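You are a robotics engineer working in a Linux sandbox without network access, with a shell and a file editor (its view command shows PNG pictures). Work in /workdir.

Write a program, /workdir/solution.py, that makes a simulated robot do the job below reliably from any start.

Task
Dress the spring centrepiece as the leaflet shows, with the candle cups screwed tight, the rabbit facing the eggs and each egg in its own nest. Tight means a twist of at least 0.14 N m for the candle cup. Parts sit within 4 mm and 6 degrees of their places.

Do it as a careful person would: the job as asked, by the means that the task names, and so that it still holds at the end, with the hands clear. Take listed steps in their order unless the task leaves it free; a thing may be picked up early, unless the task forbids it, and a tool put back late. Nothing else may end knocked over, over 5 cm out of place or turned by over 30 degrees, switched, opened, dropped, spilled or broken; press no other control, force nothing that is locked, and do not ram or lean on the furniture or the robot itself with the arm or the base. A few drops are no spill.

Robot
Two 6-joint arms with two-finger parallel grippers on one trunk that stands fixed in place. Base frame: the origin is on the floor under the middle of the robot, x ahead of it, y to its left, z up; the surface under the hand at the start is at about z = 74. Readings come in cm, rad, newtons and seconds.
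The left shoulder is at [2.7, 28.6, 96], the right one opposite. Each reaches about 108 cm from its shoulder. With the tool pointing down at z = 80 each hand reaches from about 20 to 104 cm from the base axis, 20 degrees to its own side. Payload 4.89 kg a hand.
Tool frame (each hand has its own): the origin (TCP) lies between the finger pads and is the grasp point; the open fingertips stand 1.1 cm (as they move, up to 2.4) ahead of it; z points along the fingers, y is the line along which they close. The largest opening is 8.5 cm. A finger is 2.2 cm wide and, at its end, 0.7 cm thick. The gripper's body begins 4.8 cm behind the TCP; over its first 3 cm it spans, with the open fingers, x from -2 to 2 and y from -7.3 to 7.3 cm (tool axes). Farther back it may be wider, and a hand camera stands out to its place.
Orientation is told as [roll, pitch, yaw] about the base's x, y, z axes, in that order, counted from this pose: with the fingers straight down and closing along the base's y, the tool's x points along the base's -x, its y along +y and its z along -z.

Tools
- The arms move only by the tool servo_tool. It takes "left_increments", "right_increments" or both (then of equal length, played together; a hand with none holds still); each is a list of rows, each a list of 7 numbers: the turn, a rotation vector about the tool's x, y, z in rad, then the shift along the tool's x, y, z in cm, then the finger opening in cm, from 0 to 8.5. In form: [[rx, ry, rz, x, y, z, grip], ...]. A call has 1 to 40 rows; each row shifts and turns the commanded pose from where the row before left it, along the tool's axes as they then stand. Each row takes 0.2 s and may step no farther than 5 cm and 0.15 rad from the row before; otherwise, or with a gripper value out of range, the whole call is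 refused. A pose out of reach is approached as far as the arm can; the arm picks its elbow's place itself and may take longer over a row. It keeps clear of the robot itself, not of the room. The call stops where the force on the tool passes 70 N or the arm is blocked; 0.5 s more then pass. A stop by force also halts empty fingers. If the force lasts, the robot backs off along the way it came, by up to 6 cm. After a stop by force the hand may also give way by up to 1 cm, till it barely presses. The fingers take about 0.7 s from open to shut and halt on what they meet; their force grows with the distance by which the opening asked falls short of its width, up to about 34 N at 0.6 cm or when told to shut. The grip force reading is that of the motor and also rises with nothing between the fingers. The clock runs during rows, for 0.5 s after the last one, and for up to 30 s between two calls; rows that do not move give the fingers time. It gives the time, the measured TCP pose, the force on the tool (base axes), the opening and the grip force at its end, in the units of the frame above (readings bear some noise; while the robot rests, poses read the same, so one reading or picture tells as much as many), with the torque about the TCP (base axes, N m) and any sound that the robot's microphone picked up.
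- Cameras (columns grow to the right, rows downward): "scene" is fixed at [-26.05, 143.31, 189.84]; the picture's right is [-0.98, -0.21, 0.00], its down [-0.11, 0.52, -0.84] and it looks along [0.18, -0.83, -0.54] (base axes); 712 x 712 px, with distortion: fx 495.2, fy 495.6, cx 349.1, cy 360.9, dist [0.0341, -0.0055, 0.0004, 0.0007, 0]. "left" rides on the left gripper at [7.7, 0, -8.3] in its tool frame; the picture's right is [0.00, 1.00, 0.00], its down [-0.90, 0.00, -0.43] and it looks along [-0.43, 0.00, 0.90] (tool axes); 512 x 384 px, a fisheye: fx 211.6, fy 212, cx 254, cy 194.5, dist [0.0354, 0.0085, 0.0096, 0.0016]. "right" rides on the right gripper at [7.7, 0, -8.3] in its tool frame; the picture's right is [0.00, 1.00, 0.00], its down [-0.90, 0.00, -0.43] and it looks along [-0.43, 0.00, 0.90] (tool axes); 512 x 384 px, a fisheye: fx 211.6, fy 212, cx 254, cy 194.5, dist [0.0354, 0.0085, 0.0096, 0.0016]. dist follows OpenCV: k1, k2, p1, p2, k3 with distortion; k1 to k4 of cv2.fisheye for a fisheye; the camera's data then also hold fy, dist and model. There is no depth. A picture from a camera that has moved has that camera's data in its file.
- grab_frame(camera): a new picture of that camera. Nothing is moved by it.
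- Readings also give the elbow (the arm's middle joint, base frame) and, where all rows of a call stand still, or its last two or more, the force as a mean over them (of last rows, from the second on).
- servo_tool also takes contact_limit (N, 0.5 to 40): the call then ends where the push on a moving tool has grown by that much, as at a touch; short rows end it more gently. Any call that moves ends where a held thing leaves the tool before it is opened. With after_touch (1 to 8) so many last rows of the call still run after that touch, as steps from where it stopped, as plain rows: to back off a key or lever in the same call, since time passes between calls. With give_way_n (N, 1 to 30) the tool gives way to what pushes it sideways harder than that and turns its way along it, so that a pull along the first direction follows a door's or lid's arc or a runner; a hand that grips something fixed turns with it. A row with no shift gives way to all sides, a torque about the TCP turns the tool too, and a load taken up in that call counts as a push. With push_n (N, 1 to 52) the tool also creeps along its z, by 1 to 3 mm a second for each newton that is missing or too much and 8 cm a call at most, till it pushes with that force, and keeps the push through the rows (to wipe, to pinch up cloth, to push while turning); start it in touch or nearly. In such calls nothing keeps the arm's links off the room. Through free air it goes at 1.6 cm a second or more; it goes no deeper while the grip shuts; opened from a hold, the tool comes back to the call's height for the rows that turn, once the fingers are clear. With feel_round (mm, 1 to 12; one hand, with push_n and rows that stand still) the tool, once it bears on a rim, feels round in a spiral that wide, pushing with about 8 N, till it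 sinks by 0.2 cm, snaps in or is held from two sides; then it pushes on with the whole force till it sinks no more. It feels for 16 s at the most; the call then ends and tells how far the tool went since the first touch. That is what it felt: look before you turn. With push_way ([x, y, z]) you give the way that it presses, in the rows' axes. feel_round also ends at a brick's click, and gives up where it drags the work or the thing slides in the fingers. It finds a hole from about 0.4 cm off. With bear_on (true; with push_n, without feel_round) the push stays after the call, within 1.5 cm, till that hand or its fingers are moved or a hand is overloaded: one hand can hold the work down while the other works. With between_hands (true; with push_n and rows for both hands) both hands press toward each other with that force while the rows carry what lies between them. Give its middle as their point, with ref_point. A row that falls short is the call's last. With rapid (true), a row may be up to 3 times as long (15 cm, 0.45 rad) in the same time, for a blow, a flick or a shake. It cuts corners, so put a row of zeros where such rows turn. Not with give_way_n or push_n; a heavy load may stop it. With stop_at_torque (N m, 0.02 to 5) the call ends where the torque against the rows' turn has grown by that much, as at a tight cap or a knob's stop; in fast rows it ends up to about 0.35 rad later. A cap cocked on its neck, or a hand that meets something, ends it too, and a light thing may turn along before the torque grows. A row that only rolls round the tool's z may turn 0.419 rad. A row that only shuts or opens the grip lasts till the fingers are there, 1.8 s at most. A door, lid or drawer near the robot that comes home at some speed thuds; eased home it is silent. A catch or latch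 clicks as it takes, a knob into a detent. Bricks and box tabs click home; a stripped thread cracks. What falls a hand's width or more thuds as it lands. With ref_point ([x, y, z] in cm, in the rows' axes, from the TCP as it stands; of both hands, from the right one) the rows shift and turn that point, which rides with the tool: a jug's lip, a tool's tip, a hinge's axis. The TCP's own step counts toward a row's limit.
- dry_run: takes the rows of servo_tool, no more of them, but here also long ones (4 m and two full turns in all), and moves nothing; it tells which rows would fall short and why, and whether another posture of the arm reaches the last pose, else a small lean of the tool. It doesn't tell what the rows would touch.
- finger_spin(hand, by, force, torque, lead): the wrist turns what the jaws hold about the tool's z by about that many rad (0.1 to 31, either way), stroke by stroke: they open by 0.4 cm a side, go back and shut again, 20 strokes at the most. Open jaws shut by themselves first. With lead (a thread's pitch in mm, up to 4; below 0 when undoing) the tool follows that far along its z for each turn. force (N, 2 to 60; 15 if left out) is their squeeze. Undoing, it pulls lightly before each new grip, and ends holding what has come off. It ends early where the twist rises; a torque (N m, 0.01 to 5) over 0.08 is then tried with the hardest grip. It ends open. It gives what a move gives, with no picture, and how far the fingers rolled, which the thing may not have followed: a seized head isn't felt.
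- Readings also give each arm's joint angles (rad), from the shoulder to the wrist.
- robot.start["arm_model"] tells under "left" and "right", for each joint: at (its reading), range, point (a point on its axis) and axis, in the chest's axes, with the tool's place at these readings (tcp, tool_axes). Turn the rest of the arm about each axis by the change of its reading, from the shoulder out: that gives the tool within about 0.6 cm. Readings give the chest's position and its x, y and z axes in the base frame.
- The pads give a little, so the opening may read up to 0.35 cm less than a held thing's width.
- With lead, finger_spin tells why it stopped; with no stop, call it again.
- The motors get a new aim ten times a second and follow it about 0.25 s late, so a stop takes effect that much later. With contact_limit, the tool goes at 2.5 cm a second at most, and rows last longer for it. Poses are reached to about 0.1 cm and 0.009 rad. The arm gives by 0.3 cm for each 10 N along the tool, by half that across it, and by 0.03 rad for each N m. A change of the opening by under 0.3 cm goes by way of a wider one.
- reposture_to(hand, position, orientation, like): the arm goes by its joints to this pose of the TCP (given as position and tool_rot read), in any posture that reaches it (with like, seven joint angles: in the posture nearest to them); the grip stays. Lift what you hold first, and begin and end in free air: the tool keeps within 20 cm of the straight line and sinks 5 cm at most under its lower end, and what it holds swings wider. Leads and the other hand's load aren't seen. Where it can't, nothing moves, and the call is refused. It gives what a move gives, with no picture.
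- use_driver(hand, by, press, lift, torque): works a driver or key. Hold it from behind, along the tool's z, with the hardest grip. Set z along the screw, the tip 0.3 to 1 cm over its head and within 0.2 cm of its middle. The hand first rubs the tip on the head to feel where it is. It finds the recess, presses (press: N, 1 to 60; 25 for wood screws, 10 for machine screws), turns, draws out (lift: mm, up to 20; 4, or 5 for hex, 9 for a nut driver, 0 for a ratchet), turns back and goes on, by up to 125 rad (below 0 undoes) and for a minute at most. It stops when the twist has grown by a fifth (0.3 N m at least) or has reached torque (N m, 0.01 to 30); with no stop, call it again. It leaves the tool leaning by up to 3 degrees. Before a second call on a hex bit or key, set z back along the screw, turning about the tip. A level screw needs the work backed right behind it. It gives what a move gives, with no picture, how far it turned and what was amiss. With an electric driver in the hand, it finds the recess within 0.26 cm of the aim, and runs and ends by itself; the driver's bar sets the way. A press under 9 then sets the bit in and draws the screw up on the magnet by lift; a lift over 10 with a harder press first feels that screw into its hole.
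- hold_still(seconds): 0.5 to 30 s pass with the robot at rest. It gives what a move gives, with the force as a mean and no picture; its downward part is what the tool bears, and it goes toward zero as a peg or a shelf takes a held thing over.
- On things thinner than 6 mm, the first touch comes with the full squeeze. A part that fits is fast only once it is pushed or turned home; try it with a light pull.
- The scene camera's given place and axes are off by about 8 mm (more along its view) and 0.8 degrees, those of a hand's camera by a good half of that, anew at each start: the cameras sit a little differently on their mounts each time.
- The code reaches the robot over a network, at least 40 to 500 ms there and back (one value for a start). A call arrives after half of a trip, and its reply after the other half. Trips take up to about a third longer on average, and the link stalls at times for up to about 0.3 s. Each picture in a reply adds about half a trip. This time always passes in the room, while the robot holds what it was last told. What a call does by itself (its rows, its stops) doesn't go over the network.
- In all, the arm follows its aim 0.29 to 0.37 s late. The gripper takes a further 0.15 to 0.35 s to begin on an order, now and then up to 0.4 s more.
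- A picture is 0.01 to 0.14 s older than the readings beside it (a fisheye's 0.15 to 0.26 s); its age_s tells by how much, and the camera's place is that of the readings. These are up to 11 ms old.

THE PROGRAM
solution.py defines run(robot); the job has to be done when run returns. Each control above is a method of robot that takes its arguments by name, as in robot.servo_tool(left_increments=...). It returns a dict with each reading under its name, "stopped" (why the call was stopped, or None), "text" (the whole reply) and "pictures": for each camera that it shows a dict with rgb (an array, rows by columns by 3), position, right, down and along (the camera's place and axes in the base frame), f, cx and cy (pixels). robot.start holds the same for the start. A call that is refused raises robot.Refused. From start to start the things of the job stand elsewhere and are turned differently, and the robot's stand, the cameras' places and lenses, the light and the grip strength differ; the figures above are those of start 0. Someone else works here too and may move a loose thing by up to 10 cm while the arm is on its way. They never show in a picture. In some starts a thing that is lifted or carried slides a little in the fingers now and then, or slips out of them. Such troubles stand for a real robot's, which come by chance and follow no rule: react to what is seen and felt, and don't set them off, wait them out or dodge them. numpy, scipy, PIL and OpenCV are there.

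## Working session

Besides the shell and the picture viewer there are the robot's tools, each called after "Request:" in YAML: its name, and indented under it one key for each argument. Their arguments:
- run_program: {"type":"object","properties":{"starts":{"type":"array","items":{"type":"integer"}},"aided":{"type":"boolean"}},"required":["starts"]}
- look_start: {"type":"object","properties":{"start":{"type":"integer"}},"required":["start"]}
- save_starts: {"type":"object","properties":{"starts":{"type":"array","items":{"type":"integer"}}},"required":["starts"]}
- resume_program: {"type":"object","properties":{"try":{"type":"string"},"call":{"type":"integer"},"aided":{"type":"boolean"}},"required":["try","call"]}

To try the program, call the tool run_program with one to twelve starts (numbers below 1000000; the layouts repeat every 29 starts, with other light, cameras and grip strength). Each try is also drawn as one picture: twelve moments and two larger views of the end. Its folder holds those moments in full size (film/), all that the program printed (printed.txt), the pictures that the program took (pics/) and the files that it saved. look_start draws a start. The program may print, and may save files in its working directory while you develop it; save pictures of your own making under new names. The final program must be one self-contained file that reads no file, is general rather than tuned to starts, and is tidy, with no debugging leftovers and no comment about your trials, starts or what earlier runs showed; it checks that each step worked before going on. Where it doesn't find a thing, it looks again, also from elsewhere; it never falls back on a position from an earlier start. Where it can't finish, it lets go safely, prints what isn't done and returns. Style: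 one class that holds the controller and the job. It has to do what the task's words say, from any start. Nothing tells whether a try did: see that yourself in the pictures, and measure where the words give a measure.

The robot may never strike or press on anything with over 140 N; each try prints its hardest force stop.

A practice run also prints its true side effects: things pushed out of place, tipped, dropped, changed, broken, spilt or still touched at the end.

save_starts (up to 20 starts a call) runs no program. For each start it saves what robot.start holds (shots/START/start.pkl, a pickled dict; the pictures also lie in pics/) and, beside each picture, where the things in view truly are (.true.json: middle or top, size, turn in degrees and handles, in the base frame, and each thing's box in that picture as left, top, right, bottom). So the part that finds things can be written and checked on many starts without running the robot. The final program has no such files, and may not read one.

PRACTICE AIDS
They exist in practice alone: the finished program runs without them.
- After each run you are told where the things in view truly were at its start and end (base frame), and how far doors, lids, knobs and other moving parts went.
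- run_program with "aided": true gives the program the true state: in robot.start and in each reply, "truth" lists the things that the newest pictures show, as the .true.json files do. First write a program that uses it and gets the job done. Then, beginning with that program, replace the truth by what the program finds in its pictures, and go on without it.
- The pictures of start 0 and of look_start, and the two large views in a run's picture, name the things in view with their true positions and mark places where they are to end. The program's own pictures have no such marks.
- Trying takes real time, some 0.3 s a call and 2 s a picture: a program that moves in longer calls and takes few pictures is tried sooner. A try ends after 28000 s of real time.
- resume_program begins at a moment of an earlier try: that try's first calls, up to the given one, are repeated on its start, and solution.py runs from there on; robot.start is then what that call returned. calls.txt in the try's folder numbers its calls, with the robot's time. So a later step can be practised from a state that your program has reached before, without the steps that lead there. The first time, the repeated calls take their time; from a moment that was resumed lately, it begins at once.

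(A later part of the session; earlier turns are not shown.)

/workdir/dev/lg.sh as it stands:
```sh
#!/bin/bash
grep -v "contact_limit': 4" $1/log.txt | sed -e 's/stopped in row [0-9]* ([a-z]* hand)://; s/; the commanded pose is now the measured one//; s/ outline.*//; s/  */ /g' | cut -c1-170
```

```bash
cd /workdir; python dev/odd.py runs/024_start* | cut -c1-190
```

```text
===== runs/024_start108
[279 798] PLAN boxwood ball [ 73.97 -50.71 75.45] lean 88 right [ 3.49 -14.9 1. ] cost 3.8 tilt 43 45 room 1.1 1.4
     [297 856] lower FAILED [-0.16 0.24 2.15] [0.7, -3.3, 8.7]
     [303 881] lower FAILED [0.15 0.07 2.1 ] [-2.6, 0.6, 8.1]
     [310 901] servo_tool right {'push_n': 8, 'give_way_n': 2} None [-0.9, -1.4, 8.9] 3.55 [ 77.53 -19.62 82.15]
[356 1001] PLAN boxwood ball [ 81.4 -44.55 75.06] lean 84 right [ -6.6 -14.9 1. ] cost 5.1 tilt 14 70 room 1.6 1.5
     [370 1042] servo_tool right {'push_n': 8, 'give_way_n': 2} None [-1.4, -2.1, 7.7] 3.52 [ 68.17 -21.56 81.12]
[394 1090] PLAN yellow egg [ 60.12 -54.4 73.96] lean 0 right [-6.6 -3.12 1.7 ] cost 1.0 tilt 0 0 room 2.0 1.2
     [406 1121] held 0.61/0.9 [-0.07 -0.01 -0.2 ] [ 0.1 -10.5 -0. ] bed [0. 0.]
     [418 1142] inspect yellow egg FAILED 0.83/1.8 [-0.22 -0.02 0.25] [-1.5 8. 0. ]
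[465 1231] PLAN short candle [81.09 19.15 73.96] lean 0 left [ 2.4 -7.8 4.67] cost 2.0 tilt 15 15 room 2.0 0.8
     [485 1299] servo_tool left {'push_n': 8, 'give_way_n': 2} None [1.3, 1.0, 5.6] 4.0 [ 76.84 -13.45 83.26]
===== runs/024_start109
[254 706] PLAN boxwood ball [ 72.41 -37.45 74.67] lean 2 right [ 3.49 14.9 1. ] cost 1.0 tilt 2 0 room 2.0 1.4
     [273 754] servo_tool right {'push_n': 8, 'give_way_n': 2} None [-1.9, -0.5, 7.6] 3.43 [71.53 7.54 82.05]
[300 805] PLAN boxwood ball [ 67.46 -46.56 75.59] lean 90 right [-6.6 14.9 1. ] cost 3.8 tilt 45 45 room 0.9 1.5
     [318 852] servo_tool right {'push_n': 8, 'give_way_n': 2} None [0.3, -0.3, -0.6] 3.57 [60.59 7.14 81.92]
===== runs/024_start110
[294 825] PLAN boxwood ball [ 74.1 -54.45 75.69] lean 90 right [-6.6 14.9 1. ] cost 4.0 tilt 35 55 room 1.0 2.0
     [307 860] servo_tool right {'push_n': 8, 'give_way_n': 2} None [-1.3, -1.3, 7.7] 3.57 [67.59 1.95 81.66]
[312 865] PLAN boxwood ball [ 80.52 -46.27 75.61] lean 90 right [ -6.6 -14.9 1. ] cost 5.1 tilt 20 70 room 1.1 1.9
     [327 909] servo_tool right {'push_n': 8, 'give_way_n': 2} None [-1.2, 0.2, 6.5] 3.5 [ 68.6 -29.81 81.34]
[332 914] PLAN green egg [51.57 -0.33 74.01] lean 0 right [-6.6 -9.39 1.7 ] cost 1.3 tilt 0 0 room 2.0 1.0
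     [344 949] held 0.47/1.1 [-0.04 0.04 -0.07] [0. 0. 0.] bed [-0.02 -0.03]
[350 960] PLAN yellow egg [ 54. -19.09 74.01] lean 0 right [-6.6 -3.12 1.7 ] cost 0.9 tilt 0 0 room 2.0 1.2
     [367 990] held 0.74/0.9 [-0.07 -0. -0.14] [-2.3 -9.4 -0. ] bed [-0.01 0.01]
     [378 1008] inspect yellow egg FAILED 0.86/1.8 [0.53 0.17 0.24] [-5.1 31.3 0. ]
     [389 1028] inspect yellow egg FAILED 0.81/2.6 [0.5 0.15 0.12] [-5.3 36.9 -0. ]
     [389 1028] TROUBLE fill RuntimeError("the yellow egg doesn't sit right")
[466 1174] PLAN short candle [52.01 23.41 74.01] lean 0 right [ 2.4 -7.8 4.67] cost 1.4 tilt 0 0 room 2.0 1.0
     [480 1217] servo_tool right {'push_n': 8, 'give_way_n': 2} None [-1.9, 0.8, 6.9] 4.01 [ 77.56 -21.56 83.48]
===== runs/024_start111
[186 549] PLAN carrot [ 59.91 -40.38 74.86] lean 0 right [-2. 12.2 1. ] cost 0.9 tilt 0 0 room 2.0 1.3
     [200 600] servo_tool right {'push_n': 8, 'give_way_n': 2} None [3.5, -3.0, 2.8] 1.75 [66.98 -3.56 80.45]
===== runs/024_start112
[323 860] PLAN boxwood ball [ 90.19 -38.21 75.32] lean 85 right [ -6.6 -14.9 1. ] cost 3.2 tilt 40 45 room 1.4 1.5
     [342 906] servo_tool right {'push_n': 8, 'give_way_n': 2} None [-1.6, 0.3, 8.0] 3.57 [ 61.37 -22.64 82.19]
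[419 1054] PLAN short candle [56.77 22.25 73.99] lean 0 right [ 2.4 -7.8 4.67] cost 1.4 tilt 0 0 room 2.0 1.0
     [438 1100] servo_tool right {'push_n': 8, 'give_way_n': 2} None [-2.0, -0.2, 6.5] 3.97 [ 71.07 -15.27 83.88]
===== runs/024_start113
[163 541] PLAN rabbit [43.22 26.12 73.99] lean 0 left [2.18 0. 2.03] cost 1.3 tilt 0 0 room 2.0 2.0
     [186 589] inspect rabbit FAILED 0.57/1.5 [-0.05 -0.06 0.1 ] [0.1 0.8 3.6]
     [198 620] inspect rabbit FAILED 0.59/2.2 [ 0.02 -0.02 0.07] [-0.3 -0.1 3.3]
     [198 620] TROUBLE fill RuntimeError("the rabbit doesn't sit right")
===== runs/024_start114
[50 86] PLAN candle cup [58.67 25.21 74.02] lean 0 left [ 2.4 -7.8 3.33] cost 0.9 tilt 0 0 room 2.0 2.0
     [73 165] inspect candle cup FAILED 0.86/1.9 [ 0.02 -0.02 -0.22] [-1.8 6.7 0. ]
[288 882] PLAN boxwood ball [ 71.78 -47.58 75.42] lean 87 right [-6.6 14.9 1. ] cost 3.4 tilt 42 45 room 1.2 1.4
     [302 923] servo_tool right {'push_n': 8, 'give_way_n': 2} None [-1.3, 0.7, 7.9] 3.57 [64.83 12.6 81.93]
[413 1163] PLAN short candle [63.17 47.41 74.02] lean 0 left [ 2.4 -7.8 4.67] cost 1.4 tilt 0 0 room 2.0 1.0
     [432 1219] servo_tool left {'push_n': 8, 'give_way_n': 2} None [-0.8, 0.1, 7.2] 3.97 [74.08 -8.59 83.46]
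===== runs/024_start115
[125 442] PLAN fence [72.13 16.94 75. ] lean 0 right [7.88 0. 1.2 ] cost 1.6 tilt 15 15 room 1.9 2.0
     [137 472] held 0.46/1.3 [-0.03 -0.07 -1.13] [-3.4 0.1 0.2] bed [0.02 0. ]
     [142 482] held 0.44/1.6 [-0.07 -1.26 -1.62] [-33.4 1. 0.3] bed [-0.02 0.01]
     [142 482] TROUBLE fill RuntimeError('the fence has slid too far in the fingers')
     [148 498] held 0.48/1.5 [0.04 1.53 1.43] [36.3 -0.5 -0.2] bed [-0.02 -0.03]
     [154 510] held 0.45/1.5 [0.03 0. 0.11] [-0. -0. -0.] bed [-0.01 0.02]
[176 564] PLAN fence [72.17 16.35 74.34] lean 0 left [ 7.88 11. 1.2 ] cost 1.4 tilt 0 0 room 2.0 1.5
     [187 585] held 0.41/1.1 [ 0.07 0.14 -0.17] [-3.1 0.2 0.1] bed [-0.01 -0. ]
[280 805] PLAN boxwood ball [ 76.31 -44.26 74.71] lean 57 right [ 3.49 14.9 1. ] cost 2.3 tilt 38 20 room 1.6 1.5
     [300 858] servo_tool right {'push_n': 8, 'give_way_n': 2} None [-0.8, -1.1, 6.0] 3.54 [76.4 4.17 81.92]
     [305 863] inspect boxwood ball FAILED 0.35/1.6 [-0.03 -0.19 -0.07] [1.4 0.4 0. ]
     [315 878] inspect boxwood ball FAILED 0.33/2.4 [-0.03 0.04 -0.06] [ 0.9 -0.8 -0. ]
     [315 878] lose boxwood ball [77.54 3.93 75.41]
     [315 878] TROUBLE fill RuntimeError("the boxwood ball doesn't sit right")
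     [325 891] SEARCH boxwood ball [76.62 4.17 77. ] (array([76.58, 4.02, 78.66]), 134)
[325 891] PLAN boxwood ball [ 44.7 -34.06 75.66] lean 89 right [ 3.49 14.9 1. ] cost 5.9 tilt 54 35 room 0.6 1.0
     [343 963] lower FAILED [-0.16 -0.11 5.32] [-0.2, 0.0, 1.5]
     [348 968] lower FAILED [ 0.25 -0.05 5.35] [0.5, 0.2, 2.1]
     [353 972] lower FAILED [-0.19 0.09 5.31] [-1.3, -0.1, 3.1]
     [358 977] lower FAILED [-0.04 0. 5.32] [-0.1, 1.1, 2.8]
     [363 982] lower FAILED [0.1 0.07 5.34] [-0.4, -0.5, 3.4]
     [364 984] TROUBLE fill RuntimeError("the boxwood ball didn't go into its place")
[372 1004] PLAN boxwood ball [ 44.64 -34.08 75.78] lean 89 right [ 3.49 14.9 1. ] cost 6.5 tilt 44 45 room 0.6 0.9
     [390 1046] lower FAILED [0.1 0.03 5.34] [0.4, 0.4, 2.5]
     [395 1051] lower FAILED [-0.01 -0.04 5.18] [0.7, -0.2, 0.8]
     [399 1053] held 0.64/1.2 [-0.02 0.04 0.06] [ 0.4 10.9 -0.1] bed [0. 0.]
     [406 1079] lower FAILED [-0.18 0.18 4.72] [-0.5, 1.0, 2.4]
     [411 1085] lower FAILED [-0.12 0.31 4.78] [-1.2, 1.5, 2.0]
     [412 1086] TROUBLE fill RuntimeError("the boxwood ball didn't go into its place")
     [417 1100] held 0.70/1.3 [ 0.07 -0.1 -0.53] [ 0. 16.9 -1.2] bed [0. 0.]
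[443 1157] PLAN boxwood ball [ 91.89 -36.58 75.48] lean 88 right [ 3.49 14.9 1. ] cost 4.6 tilt 53 35 room 1.1 0.8
     [462 1206] lower FAILED [0.13 0.13 5.26] [-0.1, 0.9, 2.3]
     [467 1211] lower FAILED [0.02 0.11 5.25] [0.1, 0.0, 3.1]
     [472 1216] lower FAILED [-0.05 0.07 5.27] [-0.2, -0.7, 2.6]
     [477 1221] lower FAILED [-0.08 0.01 5.27] [0.9, 0.7, 3.0]
     [482 1226] lower FAILED [ 0.11 -0.08 5.31] [-0.6, 0.0, 3.3]
     [483 1227] TROUBLE fill RuntimeError("the boxwood ball didn't go into its place")
[491 1248] PLAN boxwood ball [ 92.14 -36.55 75.63] lean 87 right [ 3.49 14.9 1. ] cost 5.1 tilt 42 45 room 1.6 0.7
     [509 1289] lower FAILED [ 0.12 -0.09 5.3 ] [-0.6, 0.2, 3.1]
     [514 1294] lower FAILED [-0.08 0.19 5.26] [-0.6, 0.3, 2.6]
     [519 1299] lower FAILED [-0.03 -0.06 5.27] [-0.9, 0.0, 2.3]
     [524 1304] lower FAILED [-0.1 0.08 5.26] [-0.7, 1.2, 1.9]
     [529 1309] lower FAILED [-0.18 -0.01 5.23] [-0.9, -0.1, 2.4]
     [530 1311] TROUBLE fill RuntimeError("the boxwood ball didn't go into its place")
[538 1332] PLAN boxwood ball [ 92.53 -36.72 75.38] lean 86 right [ 3.49 14.9 1. ] cost 5.8 tilt 51 35 room 2.0 1.0
     [552 1368] servo_tool right {'push_n': 8, 'give_way_n': 2} None [-2.4, 0.1, 7.1] 3.45 [75.36 4.09 82.18]
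[557 1373] PLAN boxwood ball [80.57 2.74 82.67] lean 134 left RELAY [-14.01 21.02 1.85] cost 8.4 tilt 14 30 room 0.5 1.7
     [561 1386] lose boxwood ball [80.57 2.74 82.67]
     [570 1401] SEARCH boxwood ball [76.58 4.02 77. ] None
     [595 1463] SEARCH boxwood ball None None
     [619 1528] TROUBLE fill LookupError("the boxwood ball wasn't found")
[619 1528] PLAN boxwood ball [ 77.74 -42.27 76.02] lean 93 right RELAY [ -5.62 -43.97 1.85] cost 16.8 tilt 15 0 room 0.1 2.0
[636 1590] PLAN boxwood ball [ 63.17 -53.94 75.82] lean 97 right RELAY [-14.49 -44.78 1.85] cost 6.7 tilt 7 0 room 1.1 2.0
     [639 1599] near 0.72 [-0.66 0.38 0.34] [-3.8 1.7 -8.8] AGAIN
[657 1644] PLAN boxwood ball [ 44.7 -34.53 75.48] lean 88 left [-6.6 14.9 1. ] cost 7.1 tilt 23 70 room 0.7 1.2
     [661 1654] lose boxwood ball [ 44.7 -34.53 75.48]
     [671 1668] SEARCH boxwood ball [ 50.5 -34.52 77. ] (array([ 58.36, -32.49, 75.78]), 90)
     [671 1668] SEARCH boxwood ball [ 50.5 -34.52 77. ] None
     [671 1668] near 0.19 [7.87 2.03 0.13] [-2.1 0.5 73.3] AGAIN
[671 1668] PLAN boxwood ball [ 56.71 -38.05 75.77] lean 90 left [-6.6 14.9 1. ] cost 3.8 tilt 35 55 room 1.4 2.0
     [719 1769] SEARCH boxwood ball None (array([78.5 , 2.78, 78.63]), 137)
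[719 1769] PLAN boxwood ball [81.61 0.31 82.85] lean 137 left RELAY [-13.57 3.91 1.85] cost 23.8 tilt 20 30 room -0.2 1.7
     [723 1808] servo_tool left {'contact_limit': 6}  the force on the tool changed by as much as was asked [-1.0, 0.8, -1.8] 4.64 [77.94 2.92 80.63]
     [724 1810] TROUBLE fill RuntimeError('the fingers missed the boxwood ball')
[724 1810] PLAN boxwood ball [81.64 0.23 82.87] lean 136 right RELAY [-13.57 3.91 1.85] cost 25.3 tilt 20 30 room -0.2 1.7
     [729 1830] servo_tool right {'contact_limit': 6}  the force on the tool changed by as much as was asked [-1.7, 0.5, -1.5] 4.6 [77.86 3.08 80.35]
     [730 1832] TROUBLE fill RuntimeError('the fingers missed the boxwood ball')
[730 1832] PLAN boxwood ball [81.61 0.23 82.82] lean 135 right RELAY [-20. -0.24 1.85] cost 25.4 tilt 19 30 room -0.2 1.7
     [734 1855] servo_tool right {'contact_limit': 6}  the force on the tool changed by as much as was asked [-0.8, 0.7, -0.4] 4.6 [77.92 3.19 80.6 ]
     [735 1856] TROUBLE fill RuntimeError('the fingers missed the boxwood ball')
[735 1856] PLAN boxwood ball [81.51 0.23 82.75] lean 135 left RELAY [-14.04 21.01 1.85] cost 25.5 tilt 19 30 room -0.1 1.7
     [740 1877] servo_tool left {'contact_limit': 6}  the force on the tool changed by as much as was asked [-0.7, 0.5, 0.4] 4.64 [77.83 3.18 80.14]
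[753 1899] PLAN boxwood ball [59.22 11.22 75.71] lean 90 left [ -6.6 -14.9 1. ] cost 4.6 tilt 35 55 room 1.0 2.0
     [772 1965] lower FAILED [-0.08 0.04 1.7 ] [-2.6, -3.7, 9.1]
     [778 1989] lower FAILED [-0.05 0.1 1.61] [-2.5, 1.3, 7.2]
     [784 2016] lower FAILED [ 0.08 -0.08 1.55] [2.9, -1.7, 9.1]
     [790 2040] lower FAILED [-0.31 0.24 1.65] [-3.5, -2.0, 7.3]
     [796 2066] lower FAILED [ 0.16 -0.51 1.65] [3.0, 2.0, 8.5]
     [797 2068] TROUBLE fill RuntimeError("the boxwood ball didn't go into its place")
===== runs/024_start117
[165 542] PLAN rabbit [48.6 32.85 73.98] lean 0 left [2.18 0. 2.03] cost 0.7 tilt 0 0 room 2.0 2.0
     [189 609] inspect rabbit FAILED 0.63/1.4 [ 0.13 -0.02 0.01] [-0. 0.4 5. ]
     [201 645] inspect rabbit FAILED 0.61/2.2 [ 0.1 -0.08 0.08] [-0.7 0.1 5.3]
     [201 645] TROUBLE fill RuntimeError("the rabbit doesn't sit right")
[201 645] PLAN rabbit [62.95 3.68 76.09] lean 1 left [2.18 0. 2.03] cost 1.0 tilt 1 0 room 2.0 2.0
     [207 672] TROUBLE fill RuntimeError('the fingers missed the rabbit')
[231 730] PLAN carrot [ 54.11 -19.81 74.78] lean 0 left [-2. 12.2 1. ] cost 0.9 tilt 0 0 room 2.0 1.8
     [245 780] servo_tool left {'push_n': 8, 'give_way_n': 2} None [0.7, 4.2, 3.1] 1.8 [59.03 15.83 80.96]
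===== runs/024_start119
[303 915] PLAN boxwood ball [ 92.66 -47.23 75.09] lean 86 right [ -6.6 -14.9 1. ] cost 4.0 tilt 41 45 room 1.5 1.6
     [321 978] lower FAILED [-0.04 -0.2 1.86] [2.7, 0.1, 7.4]
     [327 1006] lower FAILED [-0.05 0.04 1.73] [2.6, 0.8, 5.4]
     [333 1032] lower FAILED [ 0.21 -0.41 1.52] [3.3, -1.1, 6.9]
     [340 1059] servo_tool right {'push_n': 8, 'give_way_n': 2} None [-0.9, 2.7, 8.3] 3.47 [ 66. -31.67 82.4 ]
     [345 1065] inspect boxwood ball FAILED 0.31/1.8 [-0.08 0.1 0.37] [ 0.1 -0.7 0. ]
     [355 1086] inspect boxwood ball FAILED 0.16/2.5 [-0.03 0.05 0.3 ] [-0.1 0. 0. ]
     [355 1086] lose boxwood ball [ 65.86 -30.5 75.72]
     [355 1086] TROUBLE fill RuntimeError("the boxwood ball doesn't sit right")
     [366 1105] SEARCH boxwood ball [ 65.85 -30.51 76.97] (array([ 65.97, -25.51, 77.62]), 136)
[366 1105] PLAN boxwood ball [ 64.11 -21.97 81.82] lean 136 right RELAY [-21.34 -2.44 1.85] cost 10.0 tilt 48 0 room 1.3 2.0
[401 1196] PLAN green egg [ 56.16 -30.36 73.97] lean 0 right [-6.6 -9.39 1.7 ] cost 1.2 tilt 0 0 room 2.0 1.0
     [413 1223] held 0.47/1.2 [-0.05 -0.02 -0.02] [-0. -0. -0.] bed [ 0.02 -0.04]
[478 1365] PLAN short candle [56.28 0.58 73.96] lean 0 right [ 2.4 -7.8 4.67] cost 1.3 tilt 0 0 room 2.0 1.0
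     [492 1403] servo_tool right {'push_n': 8, 'give_way_n': 2} None [-1.4, 0.3, 6.4] 4.02 [ 75.06 -25.1 83.34]
===== runs/024_start120
[322 897] PLAN boxwood ball [ 77.91 -55.96 75.54] lean 94 right RELAY [ 19.58 -30.08 1.85] cost 7.0 tilt 4 0 room 1.3 2.0
     [334 925] held 0.82/1.1 [-0.14 -0.12 0.59] [-1.5 2.6 1.4] bed [0. 0.]
[340 935] PLAN boxwood ball [ 84.87 -45.04 75.62] lean 89 right [-6.6 14.9 1. ] cost 3.8 tilt 44 45 room 1.0 1.4
     [359 984] servo_tool right {'push_n': 8, 'give_way_n': 2} None [-1.4, 1.0, 10.0] 3.49 [57.08 -2.22 82.34]
[387 1036] PLAN green egg [ 46.83 -32.89 74.02] lean 0 right [-6.6 -9.39 1.7 ] cost 1.1 tilt 0 0 room 2.0 1.0
     [400 1067] held 0.46/1.2 [-0.06 0.09 -0.05] [-0. 0. 0.] bed [-0.01 -0.01]
===== runs/024_start126
[50 78] PLAN candle cup [56.31 -4.22 74.01] lean 0 right [ 2.4 -7.8 3.33] cost 1.0 tilt 0 0 room 2.0 2.0
     [55 119] TROUBLE fill RuntimeError('the fingers missed the candle cup')
[271 772] PLAN boxwood ball [ 63.99 -43.73 75.46] lean 88 right [ 3.49 14.9 1. ] cost 3.7 tilt 43 45 room 1.0 1.4
     [285 813] servo_tool right {'push_n': 8, 'give_way_n': 2} None [-2.3, -1.3, 9.9] 3.55 [75.85 12.94 81.94]
[324 892] PLAN boxwood ball [ 89.27 -40.73 75.2 ] lean 84 right [-6.6 14.9 1. ] cost 3.3 tilt 39 45 room 1.4 1.7
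     [327 899] lose boxwood ball [ 89.27 -40.73 75.2 ]
     [336 915] SEARCH boxwood ball [ 88.84 -46.48 77.01] (array([ 86.5 , -45.01, 75.82]), 89)
     [336 915] near 0.14 [-2.34 1.47 0.01] [ 4.5 -1.7 -13.1] AGAIN
[336 915] PLAN boxwood ball [ 88.24 -39.48 75.69] lean 89 right [-6.6 14.9 1. ] cost 3.5 tilt 44 45 room 1.4 1.7
     [342 937] TROUBLE fill RuntimeError('the fingers missed the boxwood ball')
[460 1186] PLAN short candle [88.06 26.01 74.01] lean 0 left [ 2.4 -7.8 4.67] cost 1.8 tilt 0 0 room 1.9 1.0
     [480 1235] servo_tool left {'push_n': 8, 'give_way_n': 2} None [-2.3, -0.4, 7.3] 4.01 [76.47 -8.92 83.35]
```

View /workdir/runs/024_start115/sheet0.jpg

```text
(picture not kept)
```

View /workdir/runs/024_start115/sheet1.jpg

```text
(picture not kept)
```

```bash
cd /workdir; sed -n '/^\[125 .*PLAN/,/^\[193 /p;/^\[280 .*PLAN/,/^\[325 /p' runs/024_start115/log.txt | sed 's/; the commanded pose is now the measured one//; s/  */ /g' | cut -c1-250; echo; sed -n '/^\[303 .*PLAN/,/^\[366 /p' runs/024_start119/log.txt | sed 's/; the commanded pose is now the measured one//; s/  */ /g' | cut -c1-250
```

```text
[125 442] PLAN fence [72.13 16.94 75. ] lean 0 right [7.88 0. 1.2 ] cost 1.6 tilt 15 15 room 1.9 2.0 cpu 63
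[129 453] near 0.63 [ 0.02 -0.59 -0. ] [-0.1 0. -0.1] 
[132 461] width 0.79 0.79
[137 472] held 0.46/1.3 [-0.03 -0.07 -1.13] [-3.4 0.1 0.2] bed [0.02 0. ] 
[142 482] held 0.44/1.6 [-0.07 -1.26 -1.62] [-33.4 1. 0.3] bed [-0.02 0.01] 
[142 482] TROUBLE fill RuntimeError('the fence has slid too far in the fingers')
[148 498] held 0.48/1.5 [0.04 1.53 1.43] [36.3 -0.5 -0.2] bed [-0.02 -0.03] 
[154 510] held 0.45/1.5 [0.03 0. 0.11] [-0. -0. -0.] bed [-0.01 0.02] 
[155 519] lower True [ 0.07 0.01 -0.66] [-0.1, 0.6, -0.1]
[157 522] PLAN fence [77.59 16.72 75. ] lean 1 left [7.88 0. 1.2 ] cost 1.9 tilt 15 15 room 2.0 2.0 cpu 83
[161 532] near 0.90 [ 0.01 -0. 0. ] [-0.4 -0.1 -0.1] 
[164 540] width 0.79 0.79
[170 553] held 0.74/1.3 [ 0.06 0.19 -0.15] [ 0. 0. -0.] bed [ 0.03 -0. ] 
[171 559] lower True [ 0.09 0.1 -0.12] [0.4, 0.4, 0.7]
[176 564] inspect fence True 0.79/1.8 [0.03 0.03 0.05] [ 0.2 1.1 -0.8]
[176 564] PLAN fence [72.17 16.35 74.34] lean 0 left [ 7.88 11. 1.2 ] cost 1.4 tilt 0 0 room 2.0 1.5 cpu 87
[179 569] near 0.48 [ 0.02 -0.06 -0.06] [4.8 2.8 0.1] 
[182 577] width 0.77 0.77
[187 585] held 0.41/1.1 [ 0.07 0.14 -0.17] [-3.1 0.2 0.1] bed [-0.01 -0. ] 
[188 593] lower True [-0.06 -0.08 -0.63] [0.5, 0.5, -0.4]
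[193 598] inspect fence True 0.82/1.7 [ 0. -0. 0.07] [-0.3 2.1 0.2]
[280 805] PLAN boxwood ball [ 76.31 -44.26 74.71] lean 57 right [ 3.49 14.9 1. ] cost 2.3 tilt 38 20 room 1.6 1.5 cpu 140
[283 814] near 0.61 [-0.05 -0.07 0.31] [ 0.7 -1.8 2.1] 
[286 822] width 3.56 3.56
[292 836] held 0.50/1.0 [-0.18 -0.1 0.3 ] [ 2.8 -3. -0. ] bed [-0. -0.] 
[293 842] lower FAILED [-0.05 0.04 1.65] [0.2, 1.8, 2.0]
[297 845] held 0.51/1.0 [-0.04 -0.02 0.03] [ 1.2 -4.4 0. ] bed [-0.01 -0.01] 
[299 856] servo_tool right {'push_n': 8, 'feel_round': 3.0} stopped in row 4 (right hand): it sank and bears again, or is held from two sides [0.8, -0.1, 0.1] 3.54 [76.32 4.14 82. ] 
[300 858] servo_tool right {'push_n': 8, 'give_way_n': 2} None [-0.8, -1.1, 6.0] 3.54 [76.4 4.17 81.92] 
[300 858] lower True [ 1.24 -0.1 0.41] [-0.8, -1.1, 6.0]
[305 863] inspect boxwood ball FAILED 0.35/1.6 [-0.03 -0.19 -0.07] [1.4 0.4 0. ]
[315 878] inspect boxwood ball FAILED 0.33/2.4 [-0.03 0.04 -0.06] [ 0.9 -0.8 -0. ]
[315 878] lose boxwood ball [77.54 3.93 75.41]
[315 878] TROUBLE fill RuntimeError("the boxwood ball doesn't sit right")
[325 891] SEARCH boxwood ball [76.62 4.17 77. ] (array([76.58, 4.02, 78.66]), 134)

[303 915] PLAN boxwood ball [ 92.66 -47.23 75.09] lean 86 right [ -6.6 -14.9 1. ] cost 4.0 tilt 41 45 room 1.5 1.6 cpu 122
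[306 924] near 0.81 [-0.13 -0.04 0.22] [-2.2 3.4 -0.6] 
[309 933] width 3.57 3.57
[314 946] held 0.62/1.4 [-0. -0.06 0.02] [-0. 0. -0.] bed [-0.03 0.01] 
[315 952] lower FAILED [0.04 0.09 1.87] [-0.3, 1.1, 1.0]
[319 955] held 0.67/1.3 [0.05 0.02 0.06] [-1.8 0.2 0. ] bed [-0. -0.01] 
[321 978] servo_tool right {'push_n': 8, 'feel_round': 3.0} None [2.7, 0.1, 7.4] 3.57 [ 65.34 -32.3 83.58] 
[321 978] lower FAILED [-0.04 -0.2 1.86] [2.7, 0.1, 7.4]
[325 982] held 0.58/1.3 [-0.04 -0.02 0. ] [-0.7 1. 0. ] bed [ 0. -0.] 
[327 1006] servo_tool right {'push_n': 8, 'feel_round': 3.5} None [2.6, 0.8, 5.4] 3.57 [ 65.35 -32.08 83.43] 
[327 1006] lower FAILED [-0.05 0.04 1.73] [2.6, 0.8, 5.4]
[331 1009] held 0.67/1.3 [0.03 0.08 0.01] [-1.8 1. 0. ] bed [ 0.02 -0. ] 
[333 1032] servo_tool right {'push_n': 8, 'feel_round': 4.0} None [3.3, -1.1, 6.9] 3.5 [ 65.5 -32.6 83.18] 
[333 1032] lower FAILED [ 0.21 -0.41 1.52] [3.3, -1.1, 6.9]
[337 1035] held 0.63/1.3 [-0.01 0.03 0.07] [ 2.6 -0.3 -0. ] bed [-0.01 -0. ] 
[339 1058] servo_tool right {'push_n': 8, 'feel_round': 4.5} stopped in row 4 (right hand): it sank and bears again, or is held from two sides [0.0, -0.3, 0.3] 3.47 [ 65.97 -31.73 82.49] 
[340 1059] servo_tool right {'push_n': 8, 'give_way_n': 2} None [-0.9, 2.7, 8.3] 3.47 [ 66. -31.67 82.4 ] 
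[340 1059] lower True [0.44 0.58 0.76] [-0.9, 2.7, 8.3]
[345 1065] inspect boxwood ball FAILED 0.31/1.8 [-0.08 0.1 0.37] [ 0.1 -0.7 0. ]
[355 1086] inspect boxwood ball FAILED 0.16/2.5 [-0.03 0.05 0.3 ] [-0.1 0. 0. ]
[355 1086] lose boxwood ball [ 65.86 -30.5 75.72]
[355 1086] TROUBLE fill RuntimeError("the boxwood ball doesn't sit right")
[366 1105] SEARCH boxwood ball [ 65.85 -30.51 76.97] (array([ 65.97, -25.51, 77.62]), 136)
```

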